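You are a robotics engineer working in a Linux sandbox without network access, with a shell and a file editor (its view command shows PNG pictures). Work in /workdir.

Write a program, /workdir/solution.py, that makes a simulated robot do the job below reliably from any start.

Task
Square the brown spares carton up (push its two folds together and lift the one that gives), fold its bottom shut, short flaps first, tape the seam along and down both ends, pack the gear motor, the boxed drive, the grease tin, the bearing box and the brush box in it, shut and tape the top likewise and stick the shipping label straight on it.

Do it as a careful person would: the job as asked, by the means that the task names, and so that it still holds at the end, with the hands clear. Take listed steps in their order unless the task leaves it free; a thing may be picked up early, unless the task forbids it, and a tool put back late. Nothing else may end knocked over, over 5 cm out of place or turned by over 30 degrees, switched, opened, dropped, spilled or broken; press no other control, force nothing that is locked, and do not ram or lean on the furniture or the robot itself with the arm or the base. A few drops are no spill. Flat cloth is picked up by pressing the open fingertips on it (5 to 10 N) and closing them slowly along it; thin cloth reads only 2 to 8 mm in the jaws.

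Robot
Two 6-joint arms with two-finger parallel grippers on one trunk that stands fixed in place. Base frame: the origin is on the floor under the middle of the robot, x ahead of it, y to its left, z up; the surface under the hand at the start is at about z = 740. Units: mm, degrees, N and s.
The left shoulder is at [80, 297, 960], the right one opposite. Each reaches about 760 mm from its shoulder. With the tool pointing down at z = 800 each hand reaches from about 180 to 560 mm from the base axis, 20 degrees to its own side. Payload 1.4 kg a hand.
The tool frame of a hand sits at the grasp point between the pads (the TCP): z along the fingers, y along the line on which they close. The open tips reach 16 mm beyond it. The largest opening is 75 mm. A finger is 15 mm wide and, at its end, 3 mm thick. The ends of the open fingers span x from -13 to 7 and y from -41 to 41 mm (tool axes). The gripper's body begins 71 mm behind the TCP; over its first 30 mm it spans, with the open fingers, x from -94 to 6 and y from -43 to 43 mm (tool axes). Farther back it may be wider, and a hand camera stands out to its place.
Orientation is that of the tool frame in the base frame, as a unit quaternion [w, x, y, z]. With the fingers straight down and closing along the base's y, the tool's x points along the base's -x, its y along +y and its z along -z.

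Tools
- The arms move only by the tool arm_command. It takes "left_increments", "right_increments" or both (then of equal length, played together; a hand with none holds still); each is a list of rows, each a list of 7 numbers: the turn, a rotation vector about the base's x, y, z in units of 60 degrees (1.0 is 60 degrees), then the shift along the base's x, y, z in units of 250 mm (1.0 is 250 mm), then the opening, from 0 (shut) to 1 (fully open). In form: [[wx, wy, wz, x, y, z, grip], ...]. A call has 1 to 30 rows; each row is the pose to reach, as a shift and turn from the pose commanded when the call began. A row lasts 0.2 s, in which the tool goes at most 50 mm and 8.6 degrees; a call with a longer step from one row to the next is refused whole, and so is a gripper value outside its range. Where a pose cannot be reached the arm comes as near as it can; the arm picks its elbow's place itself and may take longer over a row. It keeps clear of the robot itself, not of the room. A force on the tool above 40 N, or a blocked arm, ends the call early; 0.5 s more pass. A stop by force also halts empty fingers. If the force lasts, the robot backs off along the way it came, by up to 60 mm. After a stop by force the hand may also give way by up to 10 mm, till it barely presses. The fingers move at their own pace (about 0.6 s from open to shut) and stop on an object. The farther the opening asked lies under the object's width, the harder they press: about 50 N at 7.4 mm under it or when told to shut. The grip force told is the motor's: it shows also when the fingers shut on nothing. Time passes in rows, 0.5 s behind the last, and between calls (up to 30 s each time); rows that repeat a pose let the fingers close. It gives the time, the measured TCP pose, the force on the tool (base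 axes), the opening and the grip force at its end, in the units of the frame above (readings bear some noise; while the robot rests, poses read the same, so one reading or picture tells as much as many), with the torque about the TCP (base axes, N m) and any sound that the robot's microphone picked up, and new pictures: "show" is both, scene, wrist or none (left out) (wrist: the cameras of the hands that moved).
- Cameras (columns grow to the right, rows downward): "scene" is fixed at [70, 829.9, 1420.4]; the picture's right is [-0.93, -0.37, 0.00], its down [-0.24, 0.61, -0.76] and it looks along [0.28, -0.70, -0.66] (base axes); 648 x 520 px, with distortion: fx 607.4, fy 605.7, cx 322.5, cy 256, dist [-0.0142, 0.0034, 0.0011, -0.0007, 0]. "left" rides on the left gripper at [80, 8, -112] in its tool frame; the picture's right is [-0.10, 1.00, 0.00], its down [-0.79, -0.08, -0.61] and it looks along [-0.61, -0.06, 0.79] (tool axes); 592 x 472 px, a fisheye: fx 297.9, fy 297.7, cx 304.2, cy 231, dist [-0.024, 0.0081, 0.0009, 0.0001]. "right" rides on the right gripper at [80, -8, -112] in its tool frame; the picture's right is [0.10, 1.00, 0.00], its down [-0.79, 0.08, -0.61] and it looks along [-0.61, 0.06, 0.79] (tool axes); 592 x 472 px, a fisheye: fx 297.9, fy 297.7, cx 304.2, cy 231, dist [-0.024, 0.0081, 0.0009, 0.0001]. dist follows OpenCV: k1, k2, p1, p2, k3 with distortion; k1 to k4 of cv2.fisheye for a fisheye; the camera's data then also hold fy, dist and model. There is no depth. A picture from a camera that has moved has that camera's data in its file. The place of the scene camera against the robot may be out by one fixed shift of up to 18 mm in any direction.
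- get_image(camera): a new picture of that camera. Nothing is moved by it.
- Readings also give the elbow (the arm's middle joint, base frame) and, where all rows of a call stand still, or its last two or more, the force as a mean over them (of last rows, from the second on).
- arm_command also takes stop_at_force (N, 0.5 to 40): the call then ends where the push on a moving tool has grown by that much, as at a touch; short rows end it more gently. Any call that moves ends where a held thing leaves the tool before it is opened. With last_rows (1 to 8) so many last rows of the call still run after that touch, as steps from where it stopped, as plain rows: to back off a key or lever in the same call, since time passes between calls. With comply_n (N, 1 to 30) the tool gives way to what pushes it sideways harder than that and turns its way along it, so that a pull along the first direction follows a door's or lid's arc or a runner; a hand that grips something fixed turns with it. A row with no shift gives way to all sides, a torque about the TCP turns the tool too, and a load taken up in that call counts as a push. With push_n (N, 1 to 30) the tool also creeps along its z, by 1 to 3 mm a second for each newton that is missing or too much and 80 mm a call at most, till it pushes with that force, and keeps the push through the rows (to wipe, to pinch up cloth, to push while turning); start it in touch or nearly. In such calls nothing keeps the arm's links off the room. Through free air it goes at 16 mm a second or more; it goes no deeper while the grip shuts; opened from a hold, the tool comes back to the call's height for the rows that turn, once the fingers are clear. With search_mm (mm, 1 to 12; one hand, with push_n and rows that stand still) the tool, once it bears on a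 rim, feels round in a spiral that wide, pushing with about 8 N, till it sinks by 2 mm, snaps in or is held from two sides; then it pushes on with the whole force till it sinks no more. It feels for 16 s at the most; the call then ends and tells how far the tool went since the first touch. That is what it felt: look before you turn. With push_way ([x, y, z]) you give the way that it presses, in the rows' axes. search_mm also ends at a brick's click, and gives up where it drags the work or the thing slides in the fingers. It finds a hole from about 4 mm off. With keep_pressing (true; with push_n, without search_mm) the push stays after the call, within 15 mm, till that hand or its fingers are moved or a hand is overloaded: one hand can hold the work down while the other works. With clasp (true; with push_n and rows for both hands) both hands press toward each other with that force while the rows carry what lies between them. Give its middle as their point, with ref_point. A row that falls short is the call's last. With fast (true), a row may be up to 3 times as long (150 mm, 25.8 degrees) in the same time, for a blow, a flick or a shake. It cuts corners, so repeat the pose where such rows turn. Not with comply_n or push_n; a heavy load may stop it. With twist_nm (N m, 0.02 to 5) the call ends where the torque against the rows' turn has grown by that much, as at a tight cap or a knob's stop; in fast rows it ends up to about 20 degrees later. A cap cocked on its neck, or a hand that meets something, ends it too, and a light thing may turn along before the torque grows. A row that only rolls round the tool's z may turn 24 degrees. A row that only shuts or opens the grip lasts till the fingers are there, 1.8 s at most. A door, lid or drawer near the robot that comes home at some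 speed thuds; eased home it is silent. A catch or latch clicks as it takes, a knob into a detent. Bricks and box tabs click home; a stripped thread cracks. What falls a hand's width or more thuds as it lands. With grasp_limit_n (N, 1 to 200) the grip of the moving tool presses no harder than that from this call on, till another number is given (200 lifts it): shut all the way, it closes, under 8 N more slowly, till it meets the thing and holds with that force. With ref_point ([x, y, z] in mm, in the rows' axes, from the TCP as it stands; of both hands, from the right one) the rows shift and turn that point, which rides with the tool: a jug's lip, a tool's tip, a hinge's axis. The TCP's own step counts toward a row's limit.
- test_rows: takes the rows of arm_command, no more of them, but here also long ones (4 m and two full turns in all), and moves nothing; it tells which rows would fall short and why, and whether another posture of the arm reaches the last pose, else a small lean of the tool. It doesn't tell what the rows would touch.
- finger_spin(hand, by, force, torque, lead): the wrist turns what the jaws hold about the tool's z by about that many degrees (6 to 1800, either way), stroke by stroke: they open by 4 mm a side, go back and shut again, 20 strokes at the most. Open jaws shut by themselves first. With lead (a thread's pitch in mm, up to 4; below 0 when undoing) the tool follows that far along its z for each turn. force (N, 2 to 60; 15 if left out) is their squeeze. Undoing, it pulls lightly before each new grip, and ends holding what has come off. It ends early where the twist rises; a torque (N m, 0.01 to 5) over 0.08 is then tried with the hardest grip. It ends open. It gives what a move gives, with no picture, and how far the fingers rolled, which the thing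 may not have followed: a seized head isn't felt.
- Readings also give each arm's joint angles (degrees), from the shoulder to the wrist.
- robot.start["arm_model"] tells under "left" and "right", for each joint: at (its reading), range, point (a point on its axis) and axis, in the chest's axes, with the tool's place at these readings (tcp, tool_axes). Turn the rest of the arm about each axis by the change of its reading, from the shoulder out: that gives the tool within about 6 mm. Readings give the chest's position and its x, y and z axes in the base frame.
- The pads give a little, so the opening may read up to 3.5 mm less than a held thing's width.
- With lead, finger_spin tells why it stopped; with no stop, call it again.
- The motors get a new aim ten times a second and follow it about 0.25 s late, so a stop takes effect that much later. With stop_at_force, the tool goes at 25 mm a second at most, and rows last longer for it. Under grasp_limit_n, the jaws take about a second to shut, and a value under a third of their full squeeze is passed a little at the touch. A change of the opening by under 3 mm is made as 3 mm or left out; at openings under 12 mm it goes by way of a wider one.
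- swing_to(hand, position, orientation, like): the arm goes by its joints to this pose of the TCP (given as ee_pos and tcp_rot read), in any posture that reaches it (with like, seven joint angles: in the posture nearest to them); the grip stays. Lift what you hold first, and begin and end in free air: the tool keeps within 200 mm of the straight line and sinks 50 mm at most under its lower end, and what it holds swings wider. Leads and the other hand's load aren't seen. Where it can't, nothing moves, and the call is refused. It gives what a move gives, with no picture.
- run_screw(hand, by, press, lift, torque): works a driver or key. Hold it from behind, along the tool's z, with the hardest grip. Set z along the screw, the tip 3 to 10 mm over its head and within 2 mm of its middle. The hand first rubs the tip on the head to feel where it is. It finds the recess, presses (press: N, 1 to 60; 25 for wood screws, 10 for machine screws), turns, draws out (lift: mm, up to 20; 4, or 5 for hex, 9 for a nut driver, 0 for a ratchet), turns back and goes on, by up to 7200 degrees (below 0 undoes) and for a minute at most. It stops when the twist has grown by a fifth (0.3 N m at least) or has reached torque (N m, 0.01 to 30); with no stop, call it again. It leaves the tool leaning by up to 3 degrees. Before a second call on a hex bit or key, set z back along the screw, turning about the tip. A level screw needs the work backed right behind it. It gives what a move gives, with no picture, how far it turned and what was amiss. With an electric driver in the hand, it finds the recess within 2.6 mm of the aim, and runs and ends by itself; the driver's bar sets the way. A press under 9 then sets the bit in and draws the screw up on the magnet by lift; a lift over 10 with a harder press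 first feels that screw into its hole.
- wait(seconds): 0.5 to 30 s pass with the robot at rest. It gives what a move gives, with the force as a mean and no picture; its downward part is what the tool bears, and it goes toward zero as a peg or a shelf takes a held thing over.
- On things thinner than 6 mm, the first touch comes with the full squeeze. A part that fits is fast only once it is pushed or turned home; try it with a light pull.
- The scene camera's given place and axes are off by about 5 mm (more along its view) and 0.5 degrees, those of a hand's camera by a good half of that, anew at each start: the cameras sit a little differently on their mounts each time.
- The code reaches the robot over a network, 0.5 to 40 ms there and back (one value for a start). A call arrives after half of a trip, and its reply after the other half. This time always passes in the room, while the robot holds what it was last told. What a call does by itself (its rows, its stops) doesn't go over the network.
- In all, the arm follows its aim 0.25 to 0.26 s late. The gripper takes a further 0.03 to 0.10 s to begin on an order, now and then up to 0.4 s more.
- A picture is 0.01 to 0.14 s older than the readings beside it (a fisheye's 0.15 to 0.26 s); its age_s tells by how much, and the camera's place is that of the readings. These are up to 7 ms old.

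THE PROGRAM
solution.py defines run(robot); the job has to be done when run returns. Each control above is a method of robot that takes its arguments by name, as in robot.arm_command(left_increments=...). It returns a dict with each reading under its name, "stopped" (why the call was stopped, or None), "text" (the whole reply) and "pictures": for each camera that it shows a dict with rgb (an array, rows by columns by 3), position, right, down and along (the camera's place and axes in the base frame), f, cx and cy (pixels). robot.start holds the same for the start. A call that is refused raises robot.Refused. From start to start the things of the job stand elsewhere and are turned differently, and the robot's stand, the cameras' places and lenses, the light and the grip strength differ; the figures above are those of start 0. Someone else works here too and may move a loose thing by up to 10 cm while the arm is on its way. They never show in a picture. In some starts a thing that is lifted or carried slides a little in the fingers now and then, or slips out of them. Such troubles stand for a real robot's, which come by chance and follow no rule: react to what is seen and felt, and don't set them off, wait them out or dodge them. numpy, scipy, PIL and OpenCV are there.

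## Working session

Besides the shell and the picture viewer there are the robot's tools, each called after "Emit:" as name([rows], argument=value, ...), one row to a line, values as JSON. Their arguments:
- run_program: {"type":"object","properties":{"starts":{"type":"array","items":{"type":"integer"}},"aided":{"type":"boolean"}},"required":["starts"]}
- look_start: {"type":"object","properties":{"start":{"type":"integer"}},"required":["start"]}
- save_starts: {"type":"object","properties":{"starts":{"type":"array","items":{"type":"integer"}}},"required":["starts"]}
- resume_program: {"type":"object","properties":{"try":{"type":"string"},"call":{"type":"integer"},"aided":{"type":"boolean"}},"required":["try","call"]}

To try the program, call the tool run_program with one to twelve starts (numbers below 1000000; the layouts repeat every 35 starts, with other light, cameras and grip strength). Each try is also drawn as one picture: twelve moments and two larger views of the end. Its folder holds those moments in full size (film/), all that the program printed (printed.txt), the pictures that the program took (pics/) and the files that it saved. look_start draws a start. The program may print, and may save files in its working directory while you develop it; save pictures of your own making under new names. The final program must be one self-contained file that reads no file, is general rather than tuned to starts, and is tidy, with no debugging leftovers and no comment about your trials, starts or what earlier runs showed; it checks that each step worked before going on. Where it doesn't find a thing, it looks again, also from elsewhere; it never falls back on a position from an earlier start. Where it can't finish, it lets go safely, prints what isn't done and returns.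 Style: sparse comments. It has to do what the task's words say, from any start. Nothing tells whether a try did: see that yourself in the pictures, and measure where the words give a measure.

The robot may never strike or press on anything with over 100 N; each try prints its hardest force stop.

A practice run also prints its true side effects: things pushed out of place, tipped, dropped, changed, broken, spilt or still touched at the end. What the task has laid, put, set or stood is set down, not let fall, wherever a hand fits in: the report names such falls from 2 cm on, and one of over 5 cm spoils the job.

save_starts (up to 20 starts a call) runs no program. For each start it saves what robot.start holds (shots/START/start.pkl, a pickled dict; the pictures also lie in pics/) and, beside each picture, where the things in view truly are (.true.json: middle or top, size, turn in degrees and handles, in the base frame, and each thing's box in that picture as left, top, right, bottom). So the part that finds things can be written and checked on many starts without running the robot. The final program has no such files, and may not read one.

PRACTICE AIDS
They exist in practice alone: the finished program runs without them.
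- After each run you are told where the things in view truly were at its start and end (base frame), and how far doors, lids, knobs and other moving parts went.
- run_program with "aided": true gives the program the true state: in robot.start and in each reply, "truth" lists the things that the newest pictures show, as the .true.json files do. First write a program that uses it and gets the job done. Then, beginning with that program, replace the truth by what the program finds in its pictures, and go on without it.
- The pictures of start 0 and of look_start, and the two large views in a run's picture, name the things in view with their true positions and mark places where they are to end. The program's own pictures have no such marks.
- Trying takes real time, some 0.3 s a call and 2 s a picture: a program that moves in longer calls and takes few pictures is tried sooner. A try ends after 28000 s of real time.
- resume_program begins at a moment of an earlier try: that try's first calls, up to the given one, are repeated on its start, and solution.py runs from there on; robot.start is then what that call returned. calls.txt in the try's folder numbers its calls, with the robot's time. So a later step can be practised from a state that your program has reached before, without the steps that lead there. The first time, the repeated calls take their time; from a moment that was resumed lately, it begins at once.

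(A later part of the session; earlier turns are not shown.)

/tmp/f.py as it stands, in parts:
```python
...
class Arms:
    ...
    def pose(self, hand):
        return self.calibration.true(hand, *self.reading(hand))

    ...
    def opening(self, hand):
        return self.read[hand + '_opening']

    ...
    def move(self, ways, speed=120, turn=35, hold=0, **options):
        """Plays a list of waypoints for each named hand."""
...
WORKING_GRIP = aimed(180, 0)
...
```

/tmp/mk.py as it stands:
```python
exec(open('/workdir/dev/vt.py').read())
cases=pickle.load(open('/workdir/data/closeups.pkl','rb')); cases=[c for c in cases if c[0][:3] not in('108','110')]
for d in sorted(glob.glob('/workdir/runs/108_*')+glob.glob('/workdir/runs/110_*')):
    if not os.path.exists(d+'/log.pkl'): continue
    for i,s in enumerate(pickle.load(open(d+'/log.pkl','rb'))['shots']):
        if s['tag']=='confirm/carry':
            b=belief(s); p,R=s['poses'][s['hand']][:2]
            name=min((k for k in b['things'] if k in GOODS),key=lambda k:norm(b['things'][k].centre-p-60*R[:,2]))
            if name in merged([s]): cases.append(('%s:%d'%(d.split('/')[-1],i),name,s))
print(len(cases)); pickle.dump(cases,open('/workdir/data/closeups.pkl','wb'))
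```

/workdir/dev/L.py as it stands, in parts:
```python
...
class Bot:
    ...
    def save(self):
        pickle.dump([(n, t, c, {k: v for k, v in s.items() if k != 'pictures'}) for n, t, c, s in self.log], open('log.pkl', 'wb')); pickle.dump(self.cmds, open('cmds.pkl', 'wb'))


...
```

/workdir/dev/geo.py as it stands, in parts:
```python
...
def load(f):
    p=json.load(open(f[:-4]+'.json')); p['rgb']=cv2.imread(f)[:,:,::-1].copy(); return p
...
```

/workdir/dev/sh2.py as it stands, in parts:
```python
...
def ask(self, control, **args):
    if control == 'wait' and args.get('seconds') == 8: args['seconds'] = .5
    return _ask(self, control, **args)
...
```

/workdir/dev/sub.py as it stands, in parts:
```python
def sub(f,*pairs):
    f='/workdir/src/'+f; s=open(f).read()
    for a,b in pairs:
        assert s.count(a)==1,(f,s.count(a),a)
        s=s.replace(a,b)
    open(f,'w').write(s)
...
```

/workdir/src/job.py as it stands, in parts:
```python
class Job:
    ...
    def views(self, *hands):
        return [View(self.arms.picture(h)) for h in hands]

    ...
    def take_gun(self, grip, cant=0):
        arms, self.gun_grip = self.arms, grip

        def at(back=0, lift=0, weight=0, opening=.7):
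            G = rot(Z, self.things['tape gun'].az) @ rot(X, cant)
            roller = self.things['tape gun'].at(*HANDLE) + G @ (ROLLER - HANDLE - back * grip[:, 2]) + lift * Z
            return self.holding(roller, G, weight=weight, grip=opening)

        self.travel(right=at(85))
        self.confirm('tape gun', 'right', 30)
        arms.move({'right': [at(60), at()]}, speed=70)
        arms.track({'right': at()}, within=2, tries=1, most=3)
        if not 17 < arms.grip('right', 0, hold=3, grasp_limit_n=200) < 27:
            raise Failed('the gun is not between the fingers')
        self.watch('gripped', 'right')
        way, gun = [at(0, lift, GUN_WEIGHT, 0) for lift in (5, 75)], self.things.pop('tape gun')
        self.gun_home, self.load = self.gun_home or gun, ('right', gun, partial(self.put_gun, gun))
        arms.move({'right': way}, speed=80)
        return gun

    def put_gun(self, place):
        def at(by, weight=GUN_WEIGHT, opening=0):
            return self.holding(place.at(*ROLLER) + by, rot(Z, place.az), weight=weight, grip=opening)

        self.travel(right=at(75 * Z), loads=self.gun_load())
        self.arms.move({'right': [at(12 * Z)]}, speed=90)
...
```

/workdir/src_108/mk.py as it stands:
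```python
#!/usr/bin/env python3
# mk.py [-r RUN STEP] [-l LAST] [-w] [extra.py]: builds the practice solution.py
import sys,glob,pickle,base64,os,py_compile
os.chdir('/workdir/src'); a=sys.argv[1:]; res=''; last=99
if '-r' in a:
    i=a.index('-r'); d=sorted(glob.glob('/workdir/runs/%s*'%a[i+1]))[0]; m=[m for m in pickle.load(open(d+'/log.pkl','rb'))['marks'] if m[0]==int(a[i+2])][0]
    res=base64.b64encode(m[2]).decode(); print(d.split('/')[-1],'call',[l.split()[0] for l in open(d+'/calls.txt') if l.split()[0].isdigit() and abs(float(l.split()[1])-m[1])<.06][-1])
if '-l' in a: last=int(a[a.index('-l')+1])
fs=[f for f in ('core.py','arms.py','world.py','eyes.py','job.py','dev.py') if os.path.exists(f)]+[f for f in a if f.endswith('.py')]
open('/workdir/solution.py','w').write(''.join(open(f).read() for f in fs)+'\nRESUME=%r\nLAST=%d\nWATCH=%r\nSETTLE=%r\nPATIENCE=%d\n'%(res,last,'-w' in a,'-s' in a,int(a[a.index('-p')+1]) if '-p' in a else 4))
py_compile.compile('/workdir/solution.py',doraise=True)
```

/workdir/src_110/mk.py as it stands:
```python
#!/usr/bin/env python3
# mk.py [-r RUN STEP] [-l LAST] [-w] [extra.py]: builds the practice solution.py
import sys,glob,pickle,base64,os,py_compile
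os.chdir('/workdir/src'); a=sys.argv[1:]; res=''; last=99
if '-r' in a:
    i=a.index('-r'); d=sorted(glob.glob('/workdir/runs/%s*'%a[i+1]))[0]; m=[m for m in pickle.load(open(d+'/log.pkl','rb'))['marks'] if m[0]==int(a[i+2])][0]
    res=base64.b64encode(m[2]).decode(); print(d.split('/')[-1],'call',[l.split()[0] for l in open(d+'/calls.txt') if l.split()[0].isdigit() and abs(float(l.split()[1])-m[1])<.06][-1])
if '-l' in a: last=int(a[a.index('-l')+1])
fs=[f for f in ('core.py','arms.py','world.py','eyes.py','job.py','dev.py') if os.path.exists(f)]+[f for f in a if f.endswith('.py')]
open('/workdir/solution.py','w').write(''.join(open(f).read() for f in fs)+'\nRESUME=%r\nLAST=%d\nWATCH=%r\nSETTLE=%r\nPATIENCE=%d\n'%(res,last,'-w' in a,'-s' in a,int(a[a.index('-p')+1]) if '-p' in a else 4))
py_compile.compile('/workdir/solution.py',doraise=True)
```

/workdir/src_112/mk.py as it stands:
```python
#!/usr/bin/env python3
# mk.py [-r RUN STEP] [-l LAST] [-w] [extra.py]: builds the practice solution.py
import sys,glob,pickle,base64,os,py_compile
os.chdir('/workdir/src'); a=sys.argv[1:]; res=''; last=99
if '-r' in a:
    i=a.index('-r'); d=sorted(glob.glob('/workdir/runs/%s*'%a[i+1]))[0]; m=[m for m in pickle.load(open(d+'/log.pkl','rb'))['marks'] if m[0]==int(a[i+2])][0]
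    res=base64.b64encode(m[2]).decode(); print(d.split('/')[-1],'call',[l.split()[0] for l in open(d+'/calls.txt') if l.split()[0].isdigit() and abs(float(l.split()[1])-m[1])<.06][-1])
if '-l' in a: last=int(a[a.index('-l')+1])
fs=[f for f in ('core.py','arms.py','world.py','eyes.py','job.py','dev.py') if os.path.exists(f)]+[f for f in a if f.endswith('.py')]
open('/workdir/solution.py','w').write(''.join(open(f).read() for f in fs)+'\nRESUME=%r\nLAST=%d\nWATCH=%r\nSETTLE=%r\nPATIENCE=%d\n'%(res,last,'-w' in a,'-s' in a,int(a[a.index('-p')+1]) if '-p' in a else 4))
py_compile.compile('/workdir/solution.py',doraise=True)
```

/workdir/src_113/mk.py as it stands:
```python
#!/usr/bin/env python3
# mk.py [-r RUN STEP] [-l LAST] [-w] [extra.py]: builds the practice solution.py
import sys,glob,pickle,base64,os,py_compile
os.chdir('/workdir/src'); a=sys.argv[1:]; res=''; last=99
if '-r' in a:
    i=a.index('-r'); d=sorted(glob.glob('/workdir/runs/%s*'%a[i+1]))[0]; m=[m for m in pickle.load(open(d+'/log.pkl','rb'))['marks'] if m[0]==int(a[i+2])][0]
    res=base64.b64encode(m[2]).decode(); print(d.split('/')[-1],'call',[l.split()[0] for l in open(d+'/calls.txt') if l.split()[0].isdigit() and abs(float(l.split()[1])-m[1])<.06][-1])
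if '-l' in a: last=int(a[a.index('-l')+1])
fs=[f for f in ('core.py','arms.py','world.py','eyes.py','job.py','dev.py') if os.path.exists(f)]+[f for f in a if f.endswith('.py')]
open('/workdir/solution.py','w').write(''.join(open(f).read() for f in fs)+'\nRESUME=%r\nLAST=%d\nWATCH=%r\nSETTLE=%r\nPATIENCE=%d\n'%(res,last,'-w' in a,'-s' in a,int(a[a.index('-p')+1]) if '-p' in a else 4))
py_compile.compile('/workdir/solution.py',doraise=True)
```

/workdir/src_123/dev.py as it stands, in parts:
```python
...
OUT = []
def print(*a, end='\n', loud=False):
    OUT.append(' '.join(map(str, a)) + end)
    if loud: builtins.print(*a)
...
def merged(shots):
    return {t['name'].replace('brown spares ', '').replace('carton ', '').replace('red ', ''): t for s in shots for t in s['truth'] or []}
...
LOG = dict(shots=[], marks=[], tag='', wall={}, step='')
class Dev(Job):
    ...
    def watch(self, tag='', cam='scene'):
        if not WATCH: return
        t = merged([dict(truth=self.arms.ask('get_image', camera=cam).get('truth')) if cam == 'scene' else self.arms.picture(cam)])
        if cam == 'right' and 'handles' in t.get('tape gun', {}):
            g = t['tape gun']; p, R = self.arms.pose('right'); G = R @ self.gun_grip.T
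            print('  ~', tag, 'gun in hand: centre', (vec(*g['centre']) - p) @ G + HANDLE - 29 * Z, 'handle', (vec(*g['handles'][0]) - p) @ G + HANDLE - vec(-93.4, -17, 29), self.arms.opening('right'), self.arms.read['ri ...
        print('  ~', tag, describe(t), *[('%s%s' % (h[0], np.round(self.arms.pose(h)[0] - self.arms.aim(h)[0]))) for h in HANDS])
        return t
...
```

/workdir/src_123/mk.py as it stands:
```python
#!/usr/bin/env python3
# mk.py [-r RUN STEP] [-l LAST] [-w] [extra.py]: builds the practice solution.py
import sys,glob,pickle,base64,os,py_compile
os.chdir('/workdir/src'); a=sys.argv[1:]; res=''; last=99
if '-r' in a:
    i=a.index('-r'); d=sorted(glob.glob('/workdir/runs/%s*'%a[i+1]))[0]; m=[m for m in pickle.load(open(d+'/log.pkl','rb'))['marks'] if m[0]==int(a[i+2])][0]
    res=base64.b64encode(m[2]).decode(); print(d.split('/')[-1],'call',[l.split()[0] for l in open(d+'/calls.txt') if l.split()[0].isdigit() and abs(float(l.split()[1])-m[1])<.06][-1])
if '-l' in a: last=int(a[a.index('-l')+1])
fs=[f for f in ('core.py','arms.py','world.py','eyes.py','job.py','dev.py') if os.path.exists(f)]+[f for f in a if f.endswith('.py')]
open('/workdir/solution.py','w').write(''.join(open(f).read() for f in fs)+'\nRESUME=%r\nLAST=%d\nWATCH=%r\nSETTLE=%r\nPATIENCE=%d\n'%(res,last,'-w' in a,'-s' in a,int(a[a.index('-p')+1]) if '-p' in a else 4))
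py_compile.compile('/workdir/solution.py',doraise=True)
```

```bash
cd /workdir; python3 - <<'EOF'
from PIL import Image
a=[Image.open(f'runs/{r}_start84/pics/{n}').convert('RGB').resize((444,354)) for r in ('131','123') for n in ('009_right.png','012_right.png','024_right.png')]
m=Image.new('RGB',(444*3,354*2))
for i,x in enumerate(a): m.paste(x,(444*(i%3),354*(i//3)))
m.save('/tmp/m.png')
import pickle,numpy as np
L=pickle.load(open('runs/131_start84/log.pkl','rb'))
for s in L['shots'][:11]:
    print(s['time'],s['hand'],s['tag'],[(t['name'][:9],t['centre'],t['yaw']) for t in s['truth'] if t['name'] in ('grease tin','gear motor','red tape gun')])
EOF
```

```text
1.5 left survey/survey [('gear moto', [456.0, -458.0, 760.0], 71.0), ('grease ti', [556.0, -458.0, 760.0], 124.0), ('red tape ', [508.0, -289.0, 769.0], 17.0)]
1.5 right survey/survey [('gear moto', [456.0, -458.0, 760.0], 71.0), ('grease ti', [556.0, -458.0, 760.0], 124.0), ('red tape ', [508.0, -289.0, 769.0], 17.0)]
2.8 left survey/survey [('gear moto', [456.0, -458.0, 760.0], 71.0), ('grease ti', [556.0, -458.0, 760.0], 124.0), ('red tape ', [508.0, -289.0, 769.0], 17.0)]
2.8 right survey/survey [('gear moto', [456.0, -458.0, 760.0], 71.0), ('grease ti', [556.0, -458.0, 760.0], 124.0), ('red tape ', [508.0, -289.0, 769.0], 17.0)]
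4.6 left survey/survey [('gear moto', [456.0, -458.0, 760.0], 71.0), ('grease ti', [556.0, -458.0, 760.0], 124.0), ('red tape ', [508.0, -289.0, 769.0], 17.0)]
4.6 right survey/survey [('gear moto', [456.0, -458.0, 760.0], 71.0), ('grease ti', [556.0, -458.0, 760.0], 124.0), ('red tape ', [508.0, -289.0, 769.0], 17.0)]
14.6 right confirm/take_gun [('gear moto', [456.0, -458.0, 760.0], 71.0), ('grease ti', [556.0, -458.0, 760.0], 124.0), ('red tape ', [508.0, -289.0, 769.0], 17.0)]
29.5 right put_gun/turn_gun [('gear moto', [447.0, -467.0, 760.0], 56.0), ('grease ti', [564.0, -640.0, 760.0], -96.0), ('red tape ', [390.0, -618.0, 769.0], 22.0)]
35.3 left confirm_carton/slide_flat [('gear moto', [447.0, -467.0, 760.0], 56.0), ('grease ti', [564.0, -640.0, 760.0], -96.0)]
35.3 right confirm_carton/slide_flat [('gear moto', [447.0, -467.0, 760.0], 56.0), ('grease ti', [564.0, -640.0, 760.0], -96.0)]
45.3 left look/see_carton [('gear moto', [447.0, -467.0, 760.0], 56.0), ('grease ti', [564.0, -640.0, 760.0], -96.0)]
```

View /tmp/m.png

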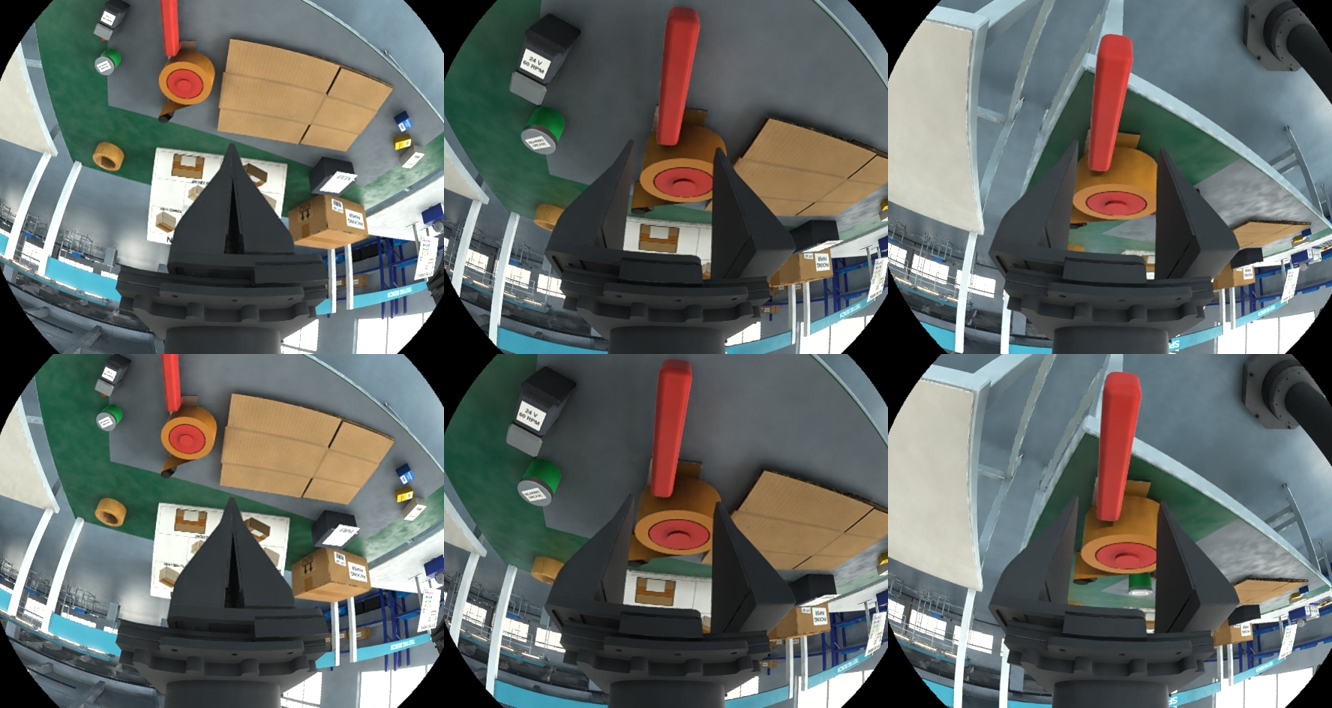

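```bash
cd /workdir/src; cat > /workdir/dev/sh3.py <<'EOF'


def run(robot):
    job = Dev(robot)
    for cam in ('scene', 'right'):
        t = merged([dict(truth=job.arms.ask('get_image', camera=cam).get('truth'))])
        print(cam, {k: v for k, v in t.get('tape gun', {}).items() if k in ('centre', 'handles', 'foot_top_z', 'yaw')}, t.get('grease tin', {}).get('centre'))
    print(job.arms.pose('right')[0], job.arms.pose('right')[1][:, 2], job.arms.opening('right'), job.arms.read['right_finger_force'])
    builtins.print(''.join(OUT))
EOF
./mk.py /workdir/dev/sh3.py
```

```text
(no output)
```

Emit:
resume_program(try="131_start84", call=15, aided=true)

```text
start 84: the program ran to its end; ended at 22 s after 2 calls; force stops 0; side effects: so gun is still touched; picture: runs/132_start84/film.png
truly, at the start (base frame, mm): brown spares carton middle [496.0, 77.0, 742.0], turned -76.0 degrees; gear motor middle [456.0, -458.0, 760.0], turned 71.0 degrees; brown spares carton inside top [452.0, 67.0, 823.0], turned -76.0 degrees; boxed drive middle [471.0, 452.0, 756.0], turned -70.0 degrees; grease tin middle [556.0, -458.0, 760.0], turned 124.0 degrees; bearing box middle [394.0, 270.0, 754.0], turned 76.0 degrees; brush box middle [450.0, 348.0, 751.0], turned -126.0 degrees; shipping label middle [665.0, 236.0, 815.0], turned -76.0 degrees; brown spares carton left bottom flap middle [402.0, 91.0, 748.0], turned to 0.0 degrees (shut 90.0, open 0.0); brown spares carton front bottom flap middle [407.0, 56.0, 742.0], turned to 0.0 degrees (shut 90.0, open 0.0); brown spares carton left wall middle [487.0, 111.0, 748.0], turned to 2.0 degrees (shut 90.0, open 0.0); brown spares carton left top flap middle [572.0, 132.0, 748.0], turned to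 0.0 degrees (shut 90.0, open 0.0); brown spares carton front top flap middle [584.0, 99.0, 742.0], turned to 0.0 degrees (shut 90.0, open 0.0); red tape gun middle [508.0, -289.0, 769.0], turned 17.0 degrees; brown spares carton back bottom flap middle [445.0, -100.0, 751.0], turned to 0.0 degrees (shut 90.0, open 0.0); brown spares carton back wall middle [533.0, -78.0, 751.0], turned to 178.0 degrees (shut 90.0, open 0.0)
truly, at the end (base frame, mm): brown spares carton middle [496.0, 77.0, 742.0], turned -76.0 degrees; gear motor middle [456.0, -458.0, 760.0], turned 71.0 degrees; brown spares carton inside top [452.0, 67.0, 823.0], turned -76.0 degrees; boxed drive middle [471.0, 452.0, 756.0], turned -70.0 degrees; grease tin middle [556.0, -458.0, 760.0], turned 124.0 degrees; bearing box middle [394.0, 270.0, 754.0], turned 76.0 degrees; brush box middle [450.0, 348.0, 751.0], turned -126.0 degrees; shipping label middle [665.0, 236.0, 815.0], turned -76.0 degrees; red tape gun middle [515.0, -292.0, 814.0], turned 16.0 degrees; brown spares carton right bottom flap middle [457.0, -133.0, 745.0], turned to -0.0 degrees (shut 90.0, open 0.0); brown spares carton back bottom flap middle [445.0, -100.0, 751.0], turned to 0.0 degrees (shut 90.0, open 0.0); brown spares carton right wall middle [542.0, -113.0, 745.0], turned to 2.0 degrees (shut 90.0, open 0.0); brown spares carton back wall middle [533.0, -78.0, 751.0], turned to 178.0 degrees (shut 90.0, open 0.0); brown spares carton right top flap middle [627.0, -92.0, 745.0], turned to -0.0 degrees (shut 90.0, open 0.0); brown spares carton back top flap middle [622.0, -57.0, 751.0], turned to 0.0 degrees (shut 90.0, open 0.0); brown spares carton left bottom flap middle [402.0, 91.0, 748.0], turned to 0.0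 degrees (shut 90.0, open 0.0)
truly, parts that move: brown spares carton left bottom flap turns from 90 (shut) to 0 (open) degrees: 0 at the start, 0 to 0 on the way, 0 at the end; brown spares carton front bottom flap turns from 90 (shut) to 0 (open) degrees: 0 at the start, 0 to 0 on the way, 0 at the end; brown spares carton left wall turns from 90 (shut) to 0 (open) degrees: 2 at the start, 2 to 2 on the way, 2 at the end; brown spares carton left top flap turns from 90 (shut) to 0 (open) degrees: 0 at the start, 0 to 0 on the way, 0 at the end; brown spares carton front top flap turns from 90 (shut) to 0 (open) degrees: 0 at the start, 0 to 0 on the way, 0 at the end; brown spares carton back bottom flap turns from 90 (shut) to 0 (open) degrees: 0 at the start, 0 to 0 on the way, 0 at the end; brown spares carton back wall turns from 90 (shut) to 0 (open) degrees: 178 at the start, 178 to 178 on the way, 178 at the end; brown spares carton right bottom flap turns from 90 (shut) to 0 (open) degrees: -0 at the start, -0 to -0 on the way, -0 at the end
scene {'centre': [513.0, -292.0, 811.0], 'yaw': 17.0, 'foot_top_z': [730.0, 893.0], 'handles': [[433.0, -334.0, 843.0]]} [556.0, -458.0, 760.0]
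right {'centre': [515.0, -292.0, 814.0], 'yaw': 16.0, 'foot_top_z': [741.0, 887.0], 'handles': [[434.0, -334.0, 841.0]]} [556.0, -458.0, 760.0]
[ 460.2 -326.9  832.4] [ 0.4  0.1 -0.9] 25.0 16.4
```

Emit:
resume_program(try="131_start84", call=16, aided=true)

```text
start 84: the program ran to its end; ended at 24 s after 2 calls; force stops 0; side effects: so gun is still touched; picture: runs/133_start84/film.png
truly, at the start (base frame, mm): brown spares carton middle [496.0, 77.0, 742.0], turned -76.0 degrees; gear motor middle [456.0, -458.0, 760.0], turned 71.0 degrees; brown spares carton inside top [452.0, 67.0, 823.0], turned -76.0 degrees; boxed drive middle [471.0, 452.0, 756.0], turned -70.0 degrees; grease tin middle [556.0, -458.0, 760.0], turned 124.0 degrees; bearing box middle [394.0, 270.0, 754.0], turned 76.0 degrees; brush box middle [450.0, 348.0, 751.0], turned -126.0 degrees; shipping label middle [665.0, 236.0, 815.0], turned -76.0 degrees; brown spares carton left bottom flap middle [402.0, 91.0, 748.0], turned to 0.0 degrees (shut 90.0, open 0.0); brown spares carton front bottom flap middle [407.0, 56.0, 742.0], turned to 0.0 degrees (shut 90.0, open 0.0); brown spares carton left wall middle [487.0, 111.0, 748.0], turned to 2.0 degrees (shut 90.0, open 0.0); brown spares carton left top flap middle [572.0, 132.0, 748.0], turned to 0.0 degrees (shut 90.0, open 0.0); brown spares carton front top flap middle [584.0, 99.0, 742.0], turned to 0.0 degrees (shut 90.0, open 0.0); red tape gun middle [508.0, -289.0, 769.0], turned 17.0 degrees; brown spares carton back bottom flap middle [445.0, -100.0, 751.0], turned to 0.0 degrees (shut 90.0, open 0.0); brown spares carton back wall middle [533.0, -78.0, 751.0], turned to 178.0 degrees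 (shut 90.0, open 0.0)
truly, at the end (base frame, mm): brown spares carton middle [496.0, 77.0, 742.0], turned -76.0 degrees; gear motor middle [447.0, -467.0, 760.0], turned 56.0 degrees; brown spares carton inside top [452.0, 67.0, 823.0], turned -76.0 degrees; boxed drive middle [471.0, 452.0, 756.0], turned -70.0 degrees; grease tin middle [542.0, -625.0, 760.0], turned -82.0 degrees; bearing box middle [394.0, 270.0, 754.0], turned 76.0 degrees; brush box middle [450.0, 348.0, 751.0], turned -126.0 degrees; shipping label middle [665.0, 236.0, 815.0], turned -76.0 degrees; red tape gun middle [368.0, -613.0, 814.0], turned 24.0 degrees; brown spares carton left bottom flap middle [402.0, 91.0, 748.0], turned to 0.0 degrees (shut 90.0, open 0.0); brown spares carton left wall middle [487.0, 111.0, 748.0], turned to 2.0 degrees (shut 90.0, open 0.0); brown spares carton front bottom flap middle [407.0, 56.0, 742.0], turned to 0.0 degrees (shut 90.0, open 0.0); brown spares carton left top flap middle [572.0, 132.0, 748.0], turned to 0.0 degrees (shut 90.0, open 0.0); brown spares carton front top flap middle [584.0, 99.0, 742.0], turned to 0.0 degrees (shut 90.0, open 0.0)
truly, parts that move: brown spares carton left bottom flap turns from 90 (shut) to 0 (open) degrees: 0 at the start, 0 to 0 on the way, 0 at the end; brown spares carton front bottom flap turns from 90 (shut) to 0 (open) degrees: 0 at the start, 0 to 0 on the way, 0 at the end; brown spares carton left wall turns from 90 (shut) to 0 (open) degrees: 2 at the start, 2 to 2 on the way, 2 at the end; brown spares carton left top flap turns from 90 (shut) to 0 (open) degrees: 0 at the start, 0 to 0 on the way, 0 at the end; brown spares carton front top flap turns from 90 (shut) to 0 (open) degrees: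 0 at the start, 0 to 0 on the way, 0 at the end; brown spares carton back bottom flap turns from 90 (shut) to 0 (open) degrees: 0 at the start, 0 to 0 on the way, 0 at the end; brown spares carton back wall turns from 90 (shut) to 0 (open) degrees: 178 at the start, 178 to 178 on the way, 178 at the end; brown spares carton right bottom flap turns from 90 (shut) to 0 (open) degrees: -0 at the start, -0 to -0 on the way, -0 at the end
scene {'centre': [368.0, -613.0, 814.0], 'yaw': 24.0, 'foot_top_z': [741.0, 886.0], 'handles': [[294.0, -665.0, 841.0]]} [542.0, -625.0, 760.0]
right {'centre': [368.0, -613.0, 814.0], 'yaw': 24.0, 'foot_top_z': [741.0, 886.0], 'handles': [[294.0, -665.0, 841.0]]} [542.0, -625.0, 760.0]
[ 321.9 -656.8  837.3] [ 0.3  0.2 -0.9] 21.8 57.6
```

```bash
cd /workdir/src; grep -n "class View" -A42 eyes.py | cut -c1-170; grep -n "take_gun" job.py
```

```text
45:class View:
46-    """A hand camera's picture. `error` is the turn about the TCP and the shift by which the hand is off its readings."""
47-
48-    def __init__(self, shot):
49-        self.shot, self.error = shot, np.zeros(6)
50-        logs = np.log(cv2.GaussianBlur(np.float32(shot['rgb']), (0, 0), .7) + 6)
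51-        middle = logs.shape[1] // 2
52-        grey = np.median(logs[-50:-7, middle - 40:middle + 50], (0, 1))  # the gripper's body
53-        r, g, b = np.moveaxis(logs - grey + grey.mean(), -1, 0)
54-        light, warm, green = (r + g + b) / 3, r - b, g - (r + b) / 2
55-        self.tones = np.dstack([light, .7 * warm, green])
56-        arms = [box for hand, pose in shot['poses'].items() for box in arm_boxes(hand, *pose)]
57-        self.free = self.uncovered(arms) * (light > 2.4)
58-        plain = ramp(np.hypot(warm, 2 * green), .45, .25)
59-        table = vec(*np.meshgrid(np.arange(340, 620, 8), np.arange(-400, 500, 8)), TABLE)
60-        lights, usable = self.sample(light, table), self.sample(plain * self.free, table) > .9
61-        mat = np.median(lights[usable]) if usable.sum() > 30 else np.median(light[plain * self.free > .9])
62-        even = np.float32((np.abs(light - mat) < .3) * plain * self.free)
63-        mat = mat + cv2.blur(even * (light - mat), (90, 90)) / (cv2.blur(even, (90, 90)) + .02)
64-        bright = (light - mat) / np.clip(5.56 - mat, .3, .8)
65-        yellow, red = ramp(green - .2 * warm, .1, .2) * ramp(warm, .8, 1.1), ramp(-green, .1, .3) * ramp(warm, .3, .7)
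66-        tin, blue = ramp(green + .5 * warm, .5, .7) * ramp(warm, .2, 0), ramp(-warm, .4, .8) * ramp(green + .3 * warm, .15, 0)
67-        cloth = ramp(green - .3 * warm, .08, .2) * ramp(warm, .15, 0) * (1 - blue)
68-        card = ramp(warm - 1.2 * np.abs(green - .13 * warm), .15, .5) * (1 - yellow) * (1 - red)
69-        ground = np.maximum(ramp(np.hypot(warm, 2 * green), .7, .3) * ramp(light - mat, -.6, -.3) * ramp(bright, .45, .15),
70-                            cloth * (1 - tin) * ramp(bright, .45, .15))
71-        self.colours = dict(card=card, yellow=yellow, red=red, tin=tin, blue=blue,
72-                            white=plain * ramp(bright, .35, .7),
73-                            dark=ramp(np.abs(warm) + np.abs(green), .5, .3) * ramp(mat - light, .35, .7),
74-                            gun=np.maximum(red, card * ramp(warm, .5, 1.1)),
75-                            tape=card * ramp(warm, 1.15, 1.45), cloth=cloth, any=1 - ground)
76-
77-    def uncovered(self, boxes):
78-        """The part of the picture that none of the boxes covers."""
79-        free, (eye, axes) = np.ones(self.tones.shape[:2], np.uint8), self.camera()
80-        for box in boxes:
81-            points = marked([box], edge_marks([box], max(box[2]) / 2.5))
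82-            ahead = points[unit(points - eye) @ axes[:, 2] > .15]
83-            if len(ahead) > 2 and gaps(eye, 0, [box]) > 5:
84-                cv2.fillConvexPoly(free, cv2.convexHull(np.int32(self.project(ahead))), 0)
85-        return np.float32(cv2.erode(free, np.ones((5, 5), np.uint8)))
86-
87-    def camera(self, error=None):
500:    def take_gun(self, grip, cant=0):
561:        self.take_gun(grip, cant)
577:        place = self.take_gun(WORKING_GRIP)
646:        self.take_gun(grip, cant)
```

```bash
cd /workdir/src; python3 - <<'EOF'
exec(open('/workdir/dev/sub.py').read())
sub('job.py',
("    def take_gun(self, grip, cant=0):\n", "    def take_gun(self, grip, cant=0, tries=2):\n"),
("""        self.watch('gripped', 'right')
        way, gun =""", """        gripped = self.views('right')[0].colours['red']
        way, gun ="""),
("""        arms.move({'right': way}, speed=80)
        return gun
""", """        arms.move({'right': way}, speed=80)
        lifted = self.views('right')[0].colours['red']
        self.note('HOLD', 100 * np.minimum(gripped, lifted).sum() / np.maximum(gripped, lifted).sum(), int(gripped.sum()))
        if tries > 1 and np.minimum(gripped, lifted).sum() < .7 * np.maximum(gripped, lifted).sum():
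            self.put_gun(gun)  # it has turned in the fingers, and its nose would drag
            return self.take_gun(grip, cant, tries - 1)
        return gun
"""))
EOF
cat > /workdir/dev/sh4.py <<'EOF'


_note = Dev.note
def note(self, *a):
    if a and isinstance(a[0], str) and a[0] == 'HOLD':
        g = merged(LOG['shots'][-1:]).get('tape gun', {})
        tilt = np.degrees(np.arcsin((g['handles'][0][2] - g['centre'][2]) / 95)) if 'handles' in g else None
        print('HOLD %.0f' % a[1], a[2], 'tilt', tilt and round(tilt), 'foot', g.get('foot_top_z'), self.arms.opening('right'), self.arms.read['right_finger_force'], 'z', round(self.gun_grip[0, 2], 2), loud=True)
    else: _note(self, *a)
Dev.note = note
def steps(self):
    def more():
        self.put_gun(self.take_gun(WORKING_GRIP))
    return Job.steps(self)[:2] + [('more', more)]
Dev.steps = steps
EOF
./mk.py -l 3 -p 2 /workdir/dev/sh4.py
```

```text
(no output)
```

Emit:
run_program(starts=[84,85,88,91,93], aided=true)

```text
start 84: the program ran to its end; ended at 50 s after 37 calls; force stops 0; side effects: none; picture: runs/134_start84/film.png
truly, at the start (base frame, mm): brown spares carton middle [496.0, 77.0, 742.0], turned -76.0 degrees; gear motor middle [456.0, -458.0, 760.0], turned 71.0 degrees; brown spares carton inside top [452.0, 67.0, 823.0], turned -76.0 degrees; boxed drive middle [471.0, 452.0, 756.0], turned -70.0 degrees; grease tin middle [556.0, -458.0, 760.0], turned 124.0 degrees; bearing box middle [394.0, 270.0, 754.0], turned 76.0 degrees; brush box middle [450.0, 348.0, 751.0], turned -126.0 degrees; shipping label middle [665.0, 236.0, 815.0], turned -76.0 degrees; brown spares carton left bottom flap middle [402.0, 91.0, 748.0], turned to 0.0 degrees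 (shut 90.0, open 0.0); brown spares carton front bottom flap middle [407.0, 56.0, 742.0], turned to 0.0 degrees (shut 90.0, open 0.0); brown spares carton left wall middle [487.0, 111.0, 748.0], turned to 2.0 degrees (shut 90.0, open 0.0); brown spares carton left top flap middle [572.0, 132.0, 748.0], turned to 0.0 degrees (shut 90.0, open 0.0); brown spares carton front top flap middle [584.0, 99.0, 742.0], turned to 0.0 degrees (shut 90.0, open 0.0); red tape gun middle [508.0, -289.0, 769.0], turned 17.0 degrees; brown spares carton back bottom flap middle [445.0, -100.0, 751.0], turned to 0.0 degrees (shut 90.0, open 0.0); brown spares carton back wall middle [533.0, -78.0, 751.0], turned to 178.0 degrees (shut 90.0, open 0.0)
truly, at the end (base frame, mm): brown spares carton middle [496.0, 77.0, 742.0], turned -76.0 degrees; gear motor middle [456.0, -458.0, 760.0], turned 71.0 degrees; brown spares carton inside top [452.0, 67.0, 823.0], turned -76.0 degrees; boxed drive middle [471.0, 452.0, 756.0], turned -70.0 degrees; grease tin middle [556.0, -458.0, 760.0], turned 124.0 degrees; bearing box middle [394.0, 270.0, 754.0], turned 76.0 degrees; brush box middle [450.0, 348.0, 751.0], turned -126.0 degrees; shipping label middle [665.0, 236.0, 815.0], turned -76.0 degrees; red tape gun middle [366.0, -624.0, 769.0], turned 24.0 degrees; brown spares carton left bottom flap middle [402.0, 91.0, 748.0], turned to 0.0 degrees (shut 90.0, open 0.0); brown spares carton left wall middle [487.0, 111.0, 748.0], turned to 2.0 degrees (shut 90.0, open 0.0); brown spares carton front bottom flap middle [407.0, 56.0, 742.0], turned to 0.0 degrees (shut 90.0, open 0.0); brown spares carton left top flap middle [572.0, 132.0, 748.0], turned to 0.0 degrees (shut 90.0, open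 0.0); brown spares carton front top flap middle [584.0, 99.0, 742.0], turned to 0.0 degrees (shut 90.0, open 0.0)
truly, parts that move: brown spares carton left bottom flap turns from 90 (shut) to 0 (open) degrees: 0 at the start, 0 to 0 on the way, 0 at the end; brown spares carton front bottom flap turns from 90 (shut) to 0 (open) degrees: 0 at the start, 0 to 0 on the way, 0 at the end; brown spares carton left wall turns from 90 (shut) to 0 (open) degrees: 2 at the start, 2 to 2 on the way, 2 at the end; brown spares carton left top flap turns from 90 (shut) to 0 (open) degrees: 0 at the start, 0 to 0 on the way, 0 at the end; brown spares carton front top flap turns from 90 (shut) to 0 (open) degrees: 0 at the start, 0 to 0 on the way, 0 at the end; brown spares carton back bottom flap turns from 90 (shut) to 0 (open) degrees: 0 at the start, 0 to 0 on the way, 0 at the end; brown spares carton back wall turns from 90 (shut) to 0 (open) degrees: 178 at the start, 178 to 178 on the way, 178 at the end; brown spares carton right bottom flap turns from 90 (shut) to 0 (open) degrees: -0 at the start, -0 to -0 on the way, -0 at the end
HOLD 97 24681 tilt 1 foot [804.0, 867.0] 21.8 58.0 z 0.34
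HOLD 99 37513 tilt 0.0 foot [811.0, 870.0] 21.8 58.1 z 0.0

start 85: the program ran to its end; ended at 49 s after 37 calls; force stops 0; side effects: none; picture: runs/134_start85/film.png
truly, at the start (base frame, mm): brown spares carton middle [407.0, 61.0, 742.0], turned -74.0 degrees; gear motor middle [325.0, -431.0, 760.0], turned 97.0 degrees; brown spares carton inside top [364.0, 49.0, 823.0], turned -74.0 degrees; boxed drive middle [335.0, 272.0, 756.0], turned 136.0 degrees; grease tin middle [549.0, -444.0, 760.0], turned 41.0 degrees; bearing box middle [424.0, 396.0, 754.0], turned -97.0 degrees; brush box middle [462.0, 249.0, 751.0], turned -53.0 degrees; shipping label middle [617.0, 294.0, 815.0], turned -104.0 degrees; brown spares carton back bottom flap middle [363.0, -118.0, 751.0], turned to 0.0 degrees (shut 90.0, open 0.0); brown spares carton front bottom flap middle [319.0, 36.0, 742.0], turned to 0.0 degrees (shut 90.0, open 0.0); brown spares carton right bottom flap middle [377.0, -150.0, 745.0], turned to -0.0 degrees (shut 90.0, open 0.0); brown spares carton left bottom flap middle [313.0, 71.0, 748.0], turned to 0.0 degrees (shut 90.0, open 0.0); brown spares carton back wall middle [451.0, -92.0, 751.0], turned to 178.0 degrees (shut 90.0, open 0.0); brown spares carton left wall middle [397.0, 95.0, 748.0], turned to 2.0 degrees (shut 90.0, open 0.0); brown spares carton back top flap middle [539.0, -67.0, 751.0], turned to 0.0 degrees (shut 90.0, open 0.0); brown spares carton front top flap middle [495.0, 86.0, 742.0], turned to 0.0 degrees (shut 90.0, open 0.0)
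truly, at the end (base frame, mm): brown spares carton middle [407.0, 62.0, 742.0], turned -74.0 degrees; gear motor middle [325.0, -431.0, 760.0], turned 97.0 degrees; brown spares carton inside top [364.0, 49.0, 823.0], turned -74.0 degrees; boxed drive middle [335.0, 272.0, 756.0], turned 136.0 degrees; grease tin middle [549.0, -444.0, 760.0], turned 41.0 degrees; bearing box middle [424.0, 396.0, 754.0], turned -97.0 degrees; brush box middle [462.0, 249.0, 751.0], turned -53.0 degrees; shipping label middle [617.0, 294.0, 815.0], turned -104.0 degrees; red tape gun middle [353.0, -607.0, 769.0], turned 29.0 degrees; brown spares carton left wall middle [397.0, 95.0, 748.0], turned to 2.0 degrees (shut 90.0, open 0.0); brown spares carton left bottom flap middle [313.0, 71.0, 748.0], turned to 0.0 degrees (shut 90.0, open 0.0); brown spares carton left top flap middle [481.0, 119.0, 748.0], turned to 0.0 degrees (shut 90.0, open 0.0); brown spares carton front bottom flap middle [319.0, 37.0, 742.0], turned to 0.0 degrees (shut 90.0, open 0.0); brown spares carton front top flap middle [495.0, 87.0, 742.0], turned to 0.0 degrees (shut 90.0, open 0.0); label feeder middle [642.0, 288.0, 777.0], turned -104.0 degrees
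truly, parts that move: brown spares carton back bottom flap turns from 90 (shut) to 0 (open) degrees: 0 at the start, 0 to 0 on the way, 0 at the end; brown spares carton front bottom flap turns from 90 (shut) to 0 (open) degrees: 0 at the start, 0 to 0 on the way, 0 at the end; brown spares carton right bottom flap turns from 90 (shut) to 0 (open) degrees: -0 at the start, -0 to -0 on the way, -0 at the end; brown spares carton left bottom flap turns from 90 (shut) to 0 (open) degrees: 0 at the start, 0 to 0 on the way, 0 at the end; brown spares carton back wall turns from 90 (shut) to 0 (open) degrees: 178 at the start, 178 to 178 on the way, 178 at the end; brown spares carton left wall turns from 90 (shut) to 0 (open) degrees: 2 at the start, 2 to 2 on the way, 2 at the end; brown spares carton back top flap turns from 90 (shut) to 0 (open) degrees: 0 at the start, 0 to 0 on the way, 0 at the end; brown spares carton front top flap turns from 90 (shut) to 0 (open) degrees: 0 at the start, 0 to 0 on the way, 0 at the end
HOLD 93 26913 tilt 1 foot [806.0, 869.0] 21.8 58.9 z 0.34
HOLD 98 37332 tilt 0.0 foot [811.0, 869.0] 21.8 58.9 z 0.0

start 88: the program ran to its end; ended at 50 s after 37 calls; force stops 0; side effects: none; picture: runs/134_start88/film.png
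truly, at the start (base frame, mm): gear motor middle [503.0, -325.0, 760.0], turned -117.0 degrees; brown spares carton inside top [437.0, 152.0, 823.0], turned -79.0 degrees; boxed drive middle [421.0, 431.0, 756.0], turned -117.0 degrees; grease tin middle [700.0, -330.0, 760.0], turned -8.0 degrees; bearing box middle [578.0, 506.0, 754.0], turned 84.0 degrees; brush box middle [410.0, 330.0, 751.0], turned -99.0 degrees; shipping label middle [675.0, 399.0, 815.0], turned -120.0 degrees; brown spares carton back bottom flap middle [423.0, -14.0, 751.0], turned to 0.0 degrees (shut 90.0, open 0.0); brown spares carton right bottom flap middle [433.0, -48.0, 745.0], turned to -0.0 degrees (shut 90.0, open 0.0); brown spares carton front bottom flap middle [392.0, 143.0, 742.0], turned to 0.0 degrees (shut 90.0, open 0.0); brown spares carton left bottom flap middle [389.0, 178.0, 748.0], turned to 0.0 degrees (shut 90.0, open 0.0); brown spares carton back wall middle [512.0, 4.0, 751.0], turned to 178.0 degrees (shut 90.0, open 0.0); brown spares carton right wall middle [519.0, -31.0, 745.0], turned to 2.0 degrees (shut 90.0, open 0.0); red tape gun middle [525.0, -193.0, 769.0], turned 8.0 degrees; brown spares carton left wall middle [474.0, 195.0, 748.0], turned to 2.0 degrees (shut 90.0, open 0.0); brown spares carton back top flap middle [602.0, 21.0, 751.0], turned to 0.0 degrees (shut 90.0, open 0.0)
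truly, at the end (base frame, mm): gear motor middle [503.0, -325.0, 760.0], turned -117.0 degrees; brown spares carton inside top [437.0, 152.0, 823.0], turned -79.0 degrees; boxed drive middle [421.0, 431.0, 756.0], turned -117.0 degrees; grease tin middle [700.0, -330.0, 760.0], turned -8.0 degrees; bearing box middle [578.0, 506.0, 754.0], turned 84.0 degrees; brush box middle [410.0, 330.0, 751.0], turned -99.0 degrees; shipping label middle [675.0, 399.0, 815.0], turned -120.0 degrees; red tape gun middle [384.0, -529.0, 769.0], turned 39.0 degrees; brown spares carton left bottom flap middle [389.0, 178.0, 748.0], turned to 0.0 degrees (shut 90.0, open 0.0); brown spares carton front bottom flap middle [392.0, 143.0, 742.0], turned to 0.0 degrees (shut 90.0, open 0.0); brown spares carton left wall middle [474.0, 195.0, 748.0], turned to 2.0 degrees (shut 90.0, open 0.0); brown spares carton left top flap middle [560.0, 212.0, 748.0], turned to 0.0 degrees (shut 90.0, open 0.0); brown spares carton front top flap middle [571.0, 178.0, 742.0], turned to 0.0 degrees (shut 90.0, open 0.0); brown spares carton back bottom flap middle [423.0, -14.0, 751.0], turned to 0.0 degrees (shut 90.0, open 0.0); brown spares carton back wall middle [512.0, 4.0, 751.0], turned to 178.0 degrees (shut 90.0, open 0.0); brown spares carton right bottom flap middle [433.0, -48.0, 745.0], turned to -0.0 degrees (shut 90.0, open 0.0)
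truly, parts that move: brown spares carton back bottom flap turns from 90 (shut) to 0 (open) degrees: 0 at the start, 0 to 0 on the way, 0 at the end; brown spares carton right bottom flap turns from 90 (shut) to 0 (open) degrees: -0 at the start, -0 to -0 on the way, -0 at the end; brown spares carton front bottom flap turns from 90 (shut) to 0 (open) degrees: 0 at the start, 0 to 0 on the way, 0 at the end; brown spares carton left bottom flap turns from 90 (shut) to 0 (open) degrees: 0 at the start, 0 to 0 on the way, 0 at the end; brown spares carton back wall turns from 90 (shut) to 0 (open) degrees: 178 at the start, 178 to 178 on the way, 178 at the end; brown spares carton right wall turns from 90 (shut) to 0 (open) degrees: 2 at the start, 2 to 2 on the way, 2 at the end; brown spares carton left wall turns from 90 (shut) to 0 (open) degrees: 2 at the start, 2 to 2 on the way, 2 at the end; brown spares carton back top flap turns from 90 (shut) to 0 (open) degrees: 0 at the start, 0 to 0 on the way, 0 at the end
HOLD 91 25059 tilt 2 foot [795.0, 865.0] 21.8 56.3 z 0.34
HOLD 98 34474 tilt 0.0 foot [810.0, 868.0] 21.8 55.5 z 0.0

start 91: the program ran to its end; ended at 49 s after 37 calls; force stops 0; side effects: none; picture: runs/134_start91/film.png
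truly, at the start (base frame, mm): brown spares carton middle [435.0, 130.0, 742.0], turned -90.0 degrees; gear motor middle [304.0, -435.0, 760.0], turned -26.0 degrees; brown spares carton inside top [390.0, 130.0, 823.0], turned -90.0 degrees; boxed drive middle [390.0, 434.0, 756.0], turned 72.0 degrees; grease tin middle [412.0, -387.0, 760.0], turned 21.0 degrees; bearing box middle [291.0, 469.0, 754.0], turned 177.0 degrees; brush box middle [305.0, 401.0, 751.0], turned -180.0 degrees; shipping label middle [555.0, 345.0, 815.0], turned -90.0 degrees; brown spares carton left bottom flap middle [348.0, 165.0, 748.0], turned to 0.0 degrees (shut 90.0, open 0.0); red tape gun middle [459.0, -246.0, 769.0], turned 10.0 degrees; brown spares carton front bottom flap middle [344.0, 130.0, 742.0], turned to 0.0 degrees (shut 90.0, open 0.0); brown spares carton left wall middle [435.0, 165.0, 748.0], turned to 2.0 degrees (shut 90.0, open 0.0); brown spares carton left top flap middle [522.0, 165.0, 748.0], turned to 0.0 degrees (shut 90.0, open 0.0); label feeder middle [581.0, 345.0, 777.0], turned -90.0 degrees; brown spares carton front top flap middle [526.0, 130.0, 742.0], turned to 0.0 degrees (shut 90.0, open 0.0); brown spares carton right bottom flap middle [348.0, -65.0, 745.0], turned to -0.0 degrees (shut 90.0, open 0.0)
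truly, at the end (base frame, mm): brown spares carton middle [435.0, 130.0, 742.0], turned -90.0 degrees; gear motor middle [304.0, -435.0, 760.0], turned -26.0 degrees; brown spares carton inside top [390.0, 130.0, 823.0], turned -90.0 degrees; boxed drive middle [390.0, 434.0, 756.0], turned 72.0 degrees; grease tin middle [412.0, -387.0, 760.0], turned 21.0 degrees; bearing box middle [291.0, 469.0, 754.0], turned 177.0 degrees; brush box middle [305.0, 401.0, 751.0], turned -180.0 degrees; shipping label middle [555.0, 345.0, 815.0], turned -90.0 degrees; red tape gun middle [406.0, -562.0, 769.0], turned 40.0 degrees; brown spares carton left bottom flap middle [348.0, 165.0, 748.0], turned to 0.0 degrees (shut 90.0, open 0.0); brown spares carton left wall middle [435.0, 165.0, 748.0], turned to 2.0 degrees (shut 90.0, open 0.0); brown spares carton front bottom flap middle [344.0, 130.0, 742.0], turned to 0.0 degrees (shut 90.0, open 0.0); brown spares carton left top flap middle [522.0, 165.0, 748.0], turned to 0.0 degrees (shut 90.0, open 0.0); brown spares carton front top flap middle [526.0, 130.0, 742.0], turned to 0.0 degrees (shut 90.0, open 0.0); label feeder middle [581.0, 345.0, 777.0], turned -90.0 degrees; brown spares carton back bottom flap middle [344.0, -30.0, 751.0], turned to 0.0 degrees (shut 90.0, open 0.0)
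truly, parts that move: brown spares carton left bottom flap turns from 90 (shut) to 0 (open) degrees: 0 at the start, 0 to 0 on the way, 0 at the end; brown spares carton front bottom flap turns from 90 (shut) to 0 (open) degrees: 0 at the start, 0 to 0 on the way, 0 at the end; brown spares carton left wall turns from 90 (shut) to 0 (open) degrees: 2 at the start, 2 to 2 on the way, 2 at the end; brown spares carton left top flap turns from 90 (shut) to 0 (open) degrees: 0 at the start, 0 to 0 on the way, 0 at the end; brown spares carton front top flap turns from 90 (shut) to 0 (open) degrees: 0 at the start, 0 to 0 on the way, 0 at the end; brown spares carton right bottom flap turns from 90 (shut) to 0 (open) degrees: -0 at the start, -0 to -0 on the way, -0 at the end; brown spares carton back bottom flap turns from 90 (shut) to 0 (open) degrees: 0 at the start, 0 to 0 on the way, 0 at the end; brown spares carton right wall turns from 90 (shut) to 0 (open) degrees: 2 at the start, 2 to 2 on the way, 2 at the end
HOLD 98 25073 tilt 1 foot [807.0, 870.0] 21.8 54.4 z 0.34
HOLD 95 33969 tilt 1 foot [808.0, 867.0] 21.8 53.6 z 0.0

start 93: the program ran to its end; ended at 56 s after 37 calls; force stops 0; side effects: none; picture: runs/134_start93/film.png
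truly, at the start (base frame, mm): brown spares carton middle [487.0, 29.0, 742.0], turned -83.0 degrees; gear motor middle [445.0, -523.0, 760.0], turned -39.0 degrees; brown spares carton inside top [443.0, 24.0, 823.0], turned -83.0 degrees; boxed drive middle [498.0, 221.0, 756.0], turned 78.0 degrees; grease tin middle [613.0, -500.0, 760.0], turned -171.0 degrees; bearing box middle [410.0, 301.0, 754.0], turned 46.0 degrees; brush box middle [579.0, 310.0, 751.0], turned -175.0 degrees; shipping label middle [679.0, 258.0, 815.0], turned -120.0 degrees; brown spares carton right bottom flap middle [423.0, -175.0, 745.0], turned to -0.0 degrees (shut 90.0, open 0.0); brown spares carton back bottom flap middle [415.0, -141.0, 751.0], turned to 0.0 degrees (shut 90.0, open 0.0)
truly, at the end (base frame, mm): brown spares carton middle [487.0, 29.0, 742.0], turned -83.0 degrees; gear motor middle [445.0, -523.0, 760.0], turned -39.0 degrees; brown spares carton inside top [443.0, 24.0, 823.0], turned -83.0 degrees; boxed drive middle [498.0, 221.0, 756.0], turned 78.0 degrees; grease tin middle [613.0, -500.0, 760.0], turned -171.0 degrees; bearing box middle [410.0, 301.0, 754.0], turned 46.0 degrees; brush box middle [579.0, 310.0, 751.0], turned -175.0 degrees; shipping label middle [679.0, 258.0, 815.0], turned -120.0 degrees; red tape gun middle [394.0, -675.0, 769.0], turned 16.0 degrees; brown spares carton left bottom flap middle [396.0, 53.0, 748.0], turned to 0.0 degrees (shut 90.0, open 0.0); brown spares carton left wall middle [483.0, 64.0, 748.0], turned to 2.0 degrees (shut 90.0, open 0.0); brown spares carton front bottom flap middle [396.0, 18.0, 742.0], turned to 0.0 degrees (shut 90.0, open 0.0); brown spares carton left top flap middle [570.0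, 74.0, 748.0], turned to 0.0 degrees (shut 90.0, open 0.0); brown spares carton front top flap middle [578.0, 40.0, 742.0], turned to 0.0 degrees (shut 90.0, open 0.0)
truly, parts that move: brown spares carton right bottom flap turns from 90 (shut) to 0 (open) degrees: -0 at the start, -0 to -0 on the way, -0 at the end; brown spares carton back bottom flap turns from 90 (shut) to 0 (open) degrees: 0 at the start, 0 to 0 on the way, 0 at the end; brown spares carton left bottom flap turns from 90 (shut) to 0 (open) degrees: 0 at the start, 0 to 0 on the way, 0 at the end; brown spares carton back wall turns from 90 (shut) to 0 (open) degrees: 178 at the start, 178 to 178 on the way, 178 at the end; brown spares carton front bottom flap turns from 90 (shut) to 0 (open) degrees: 0 at the start, 0 to 0 on the way, 0 at the end; brown spares carton left wall turns from 90 (shut) to 0 (open) degrees: 2 at the start, 2 to 2 on the way, 2 at the end; brown spares carton left top flap turns from 90 (shut) to 0 (open) degrees: 0 at the start, 0 to 0 on the way, 0 at the end; brown spares carton back top flap turns from 90 (shut) to 0 (open) degrees: 0 at the start, 0 to 0 on the way, 0 at the end
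HOLD 98 23389 tilt 1 foot [796.0, 860.0] 21.8 51.6 z 0.34
HOLD 98 36235 tilt 1 foot [802.0, 865.0] 21.8 52.3 z 0.0
```

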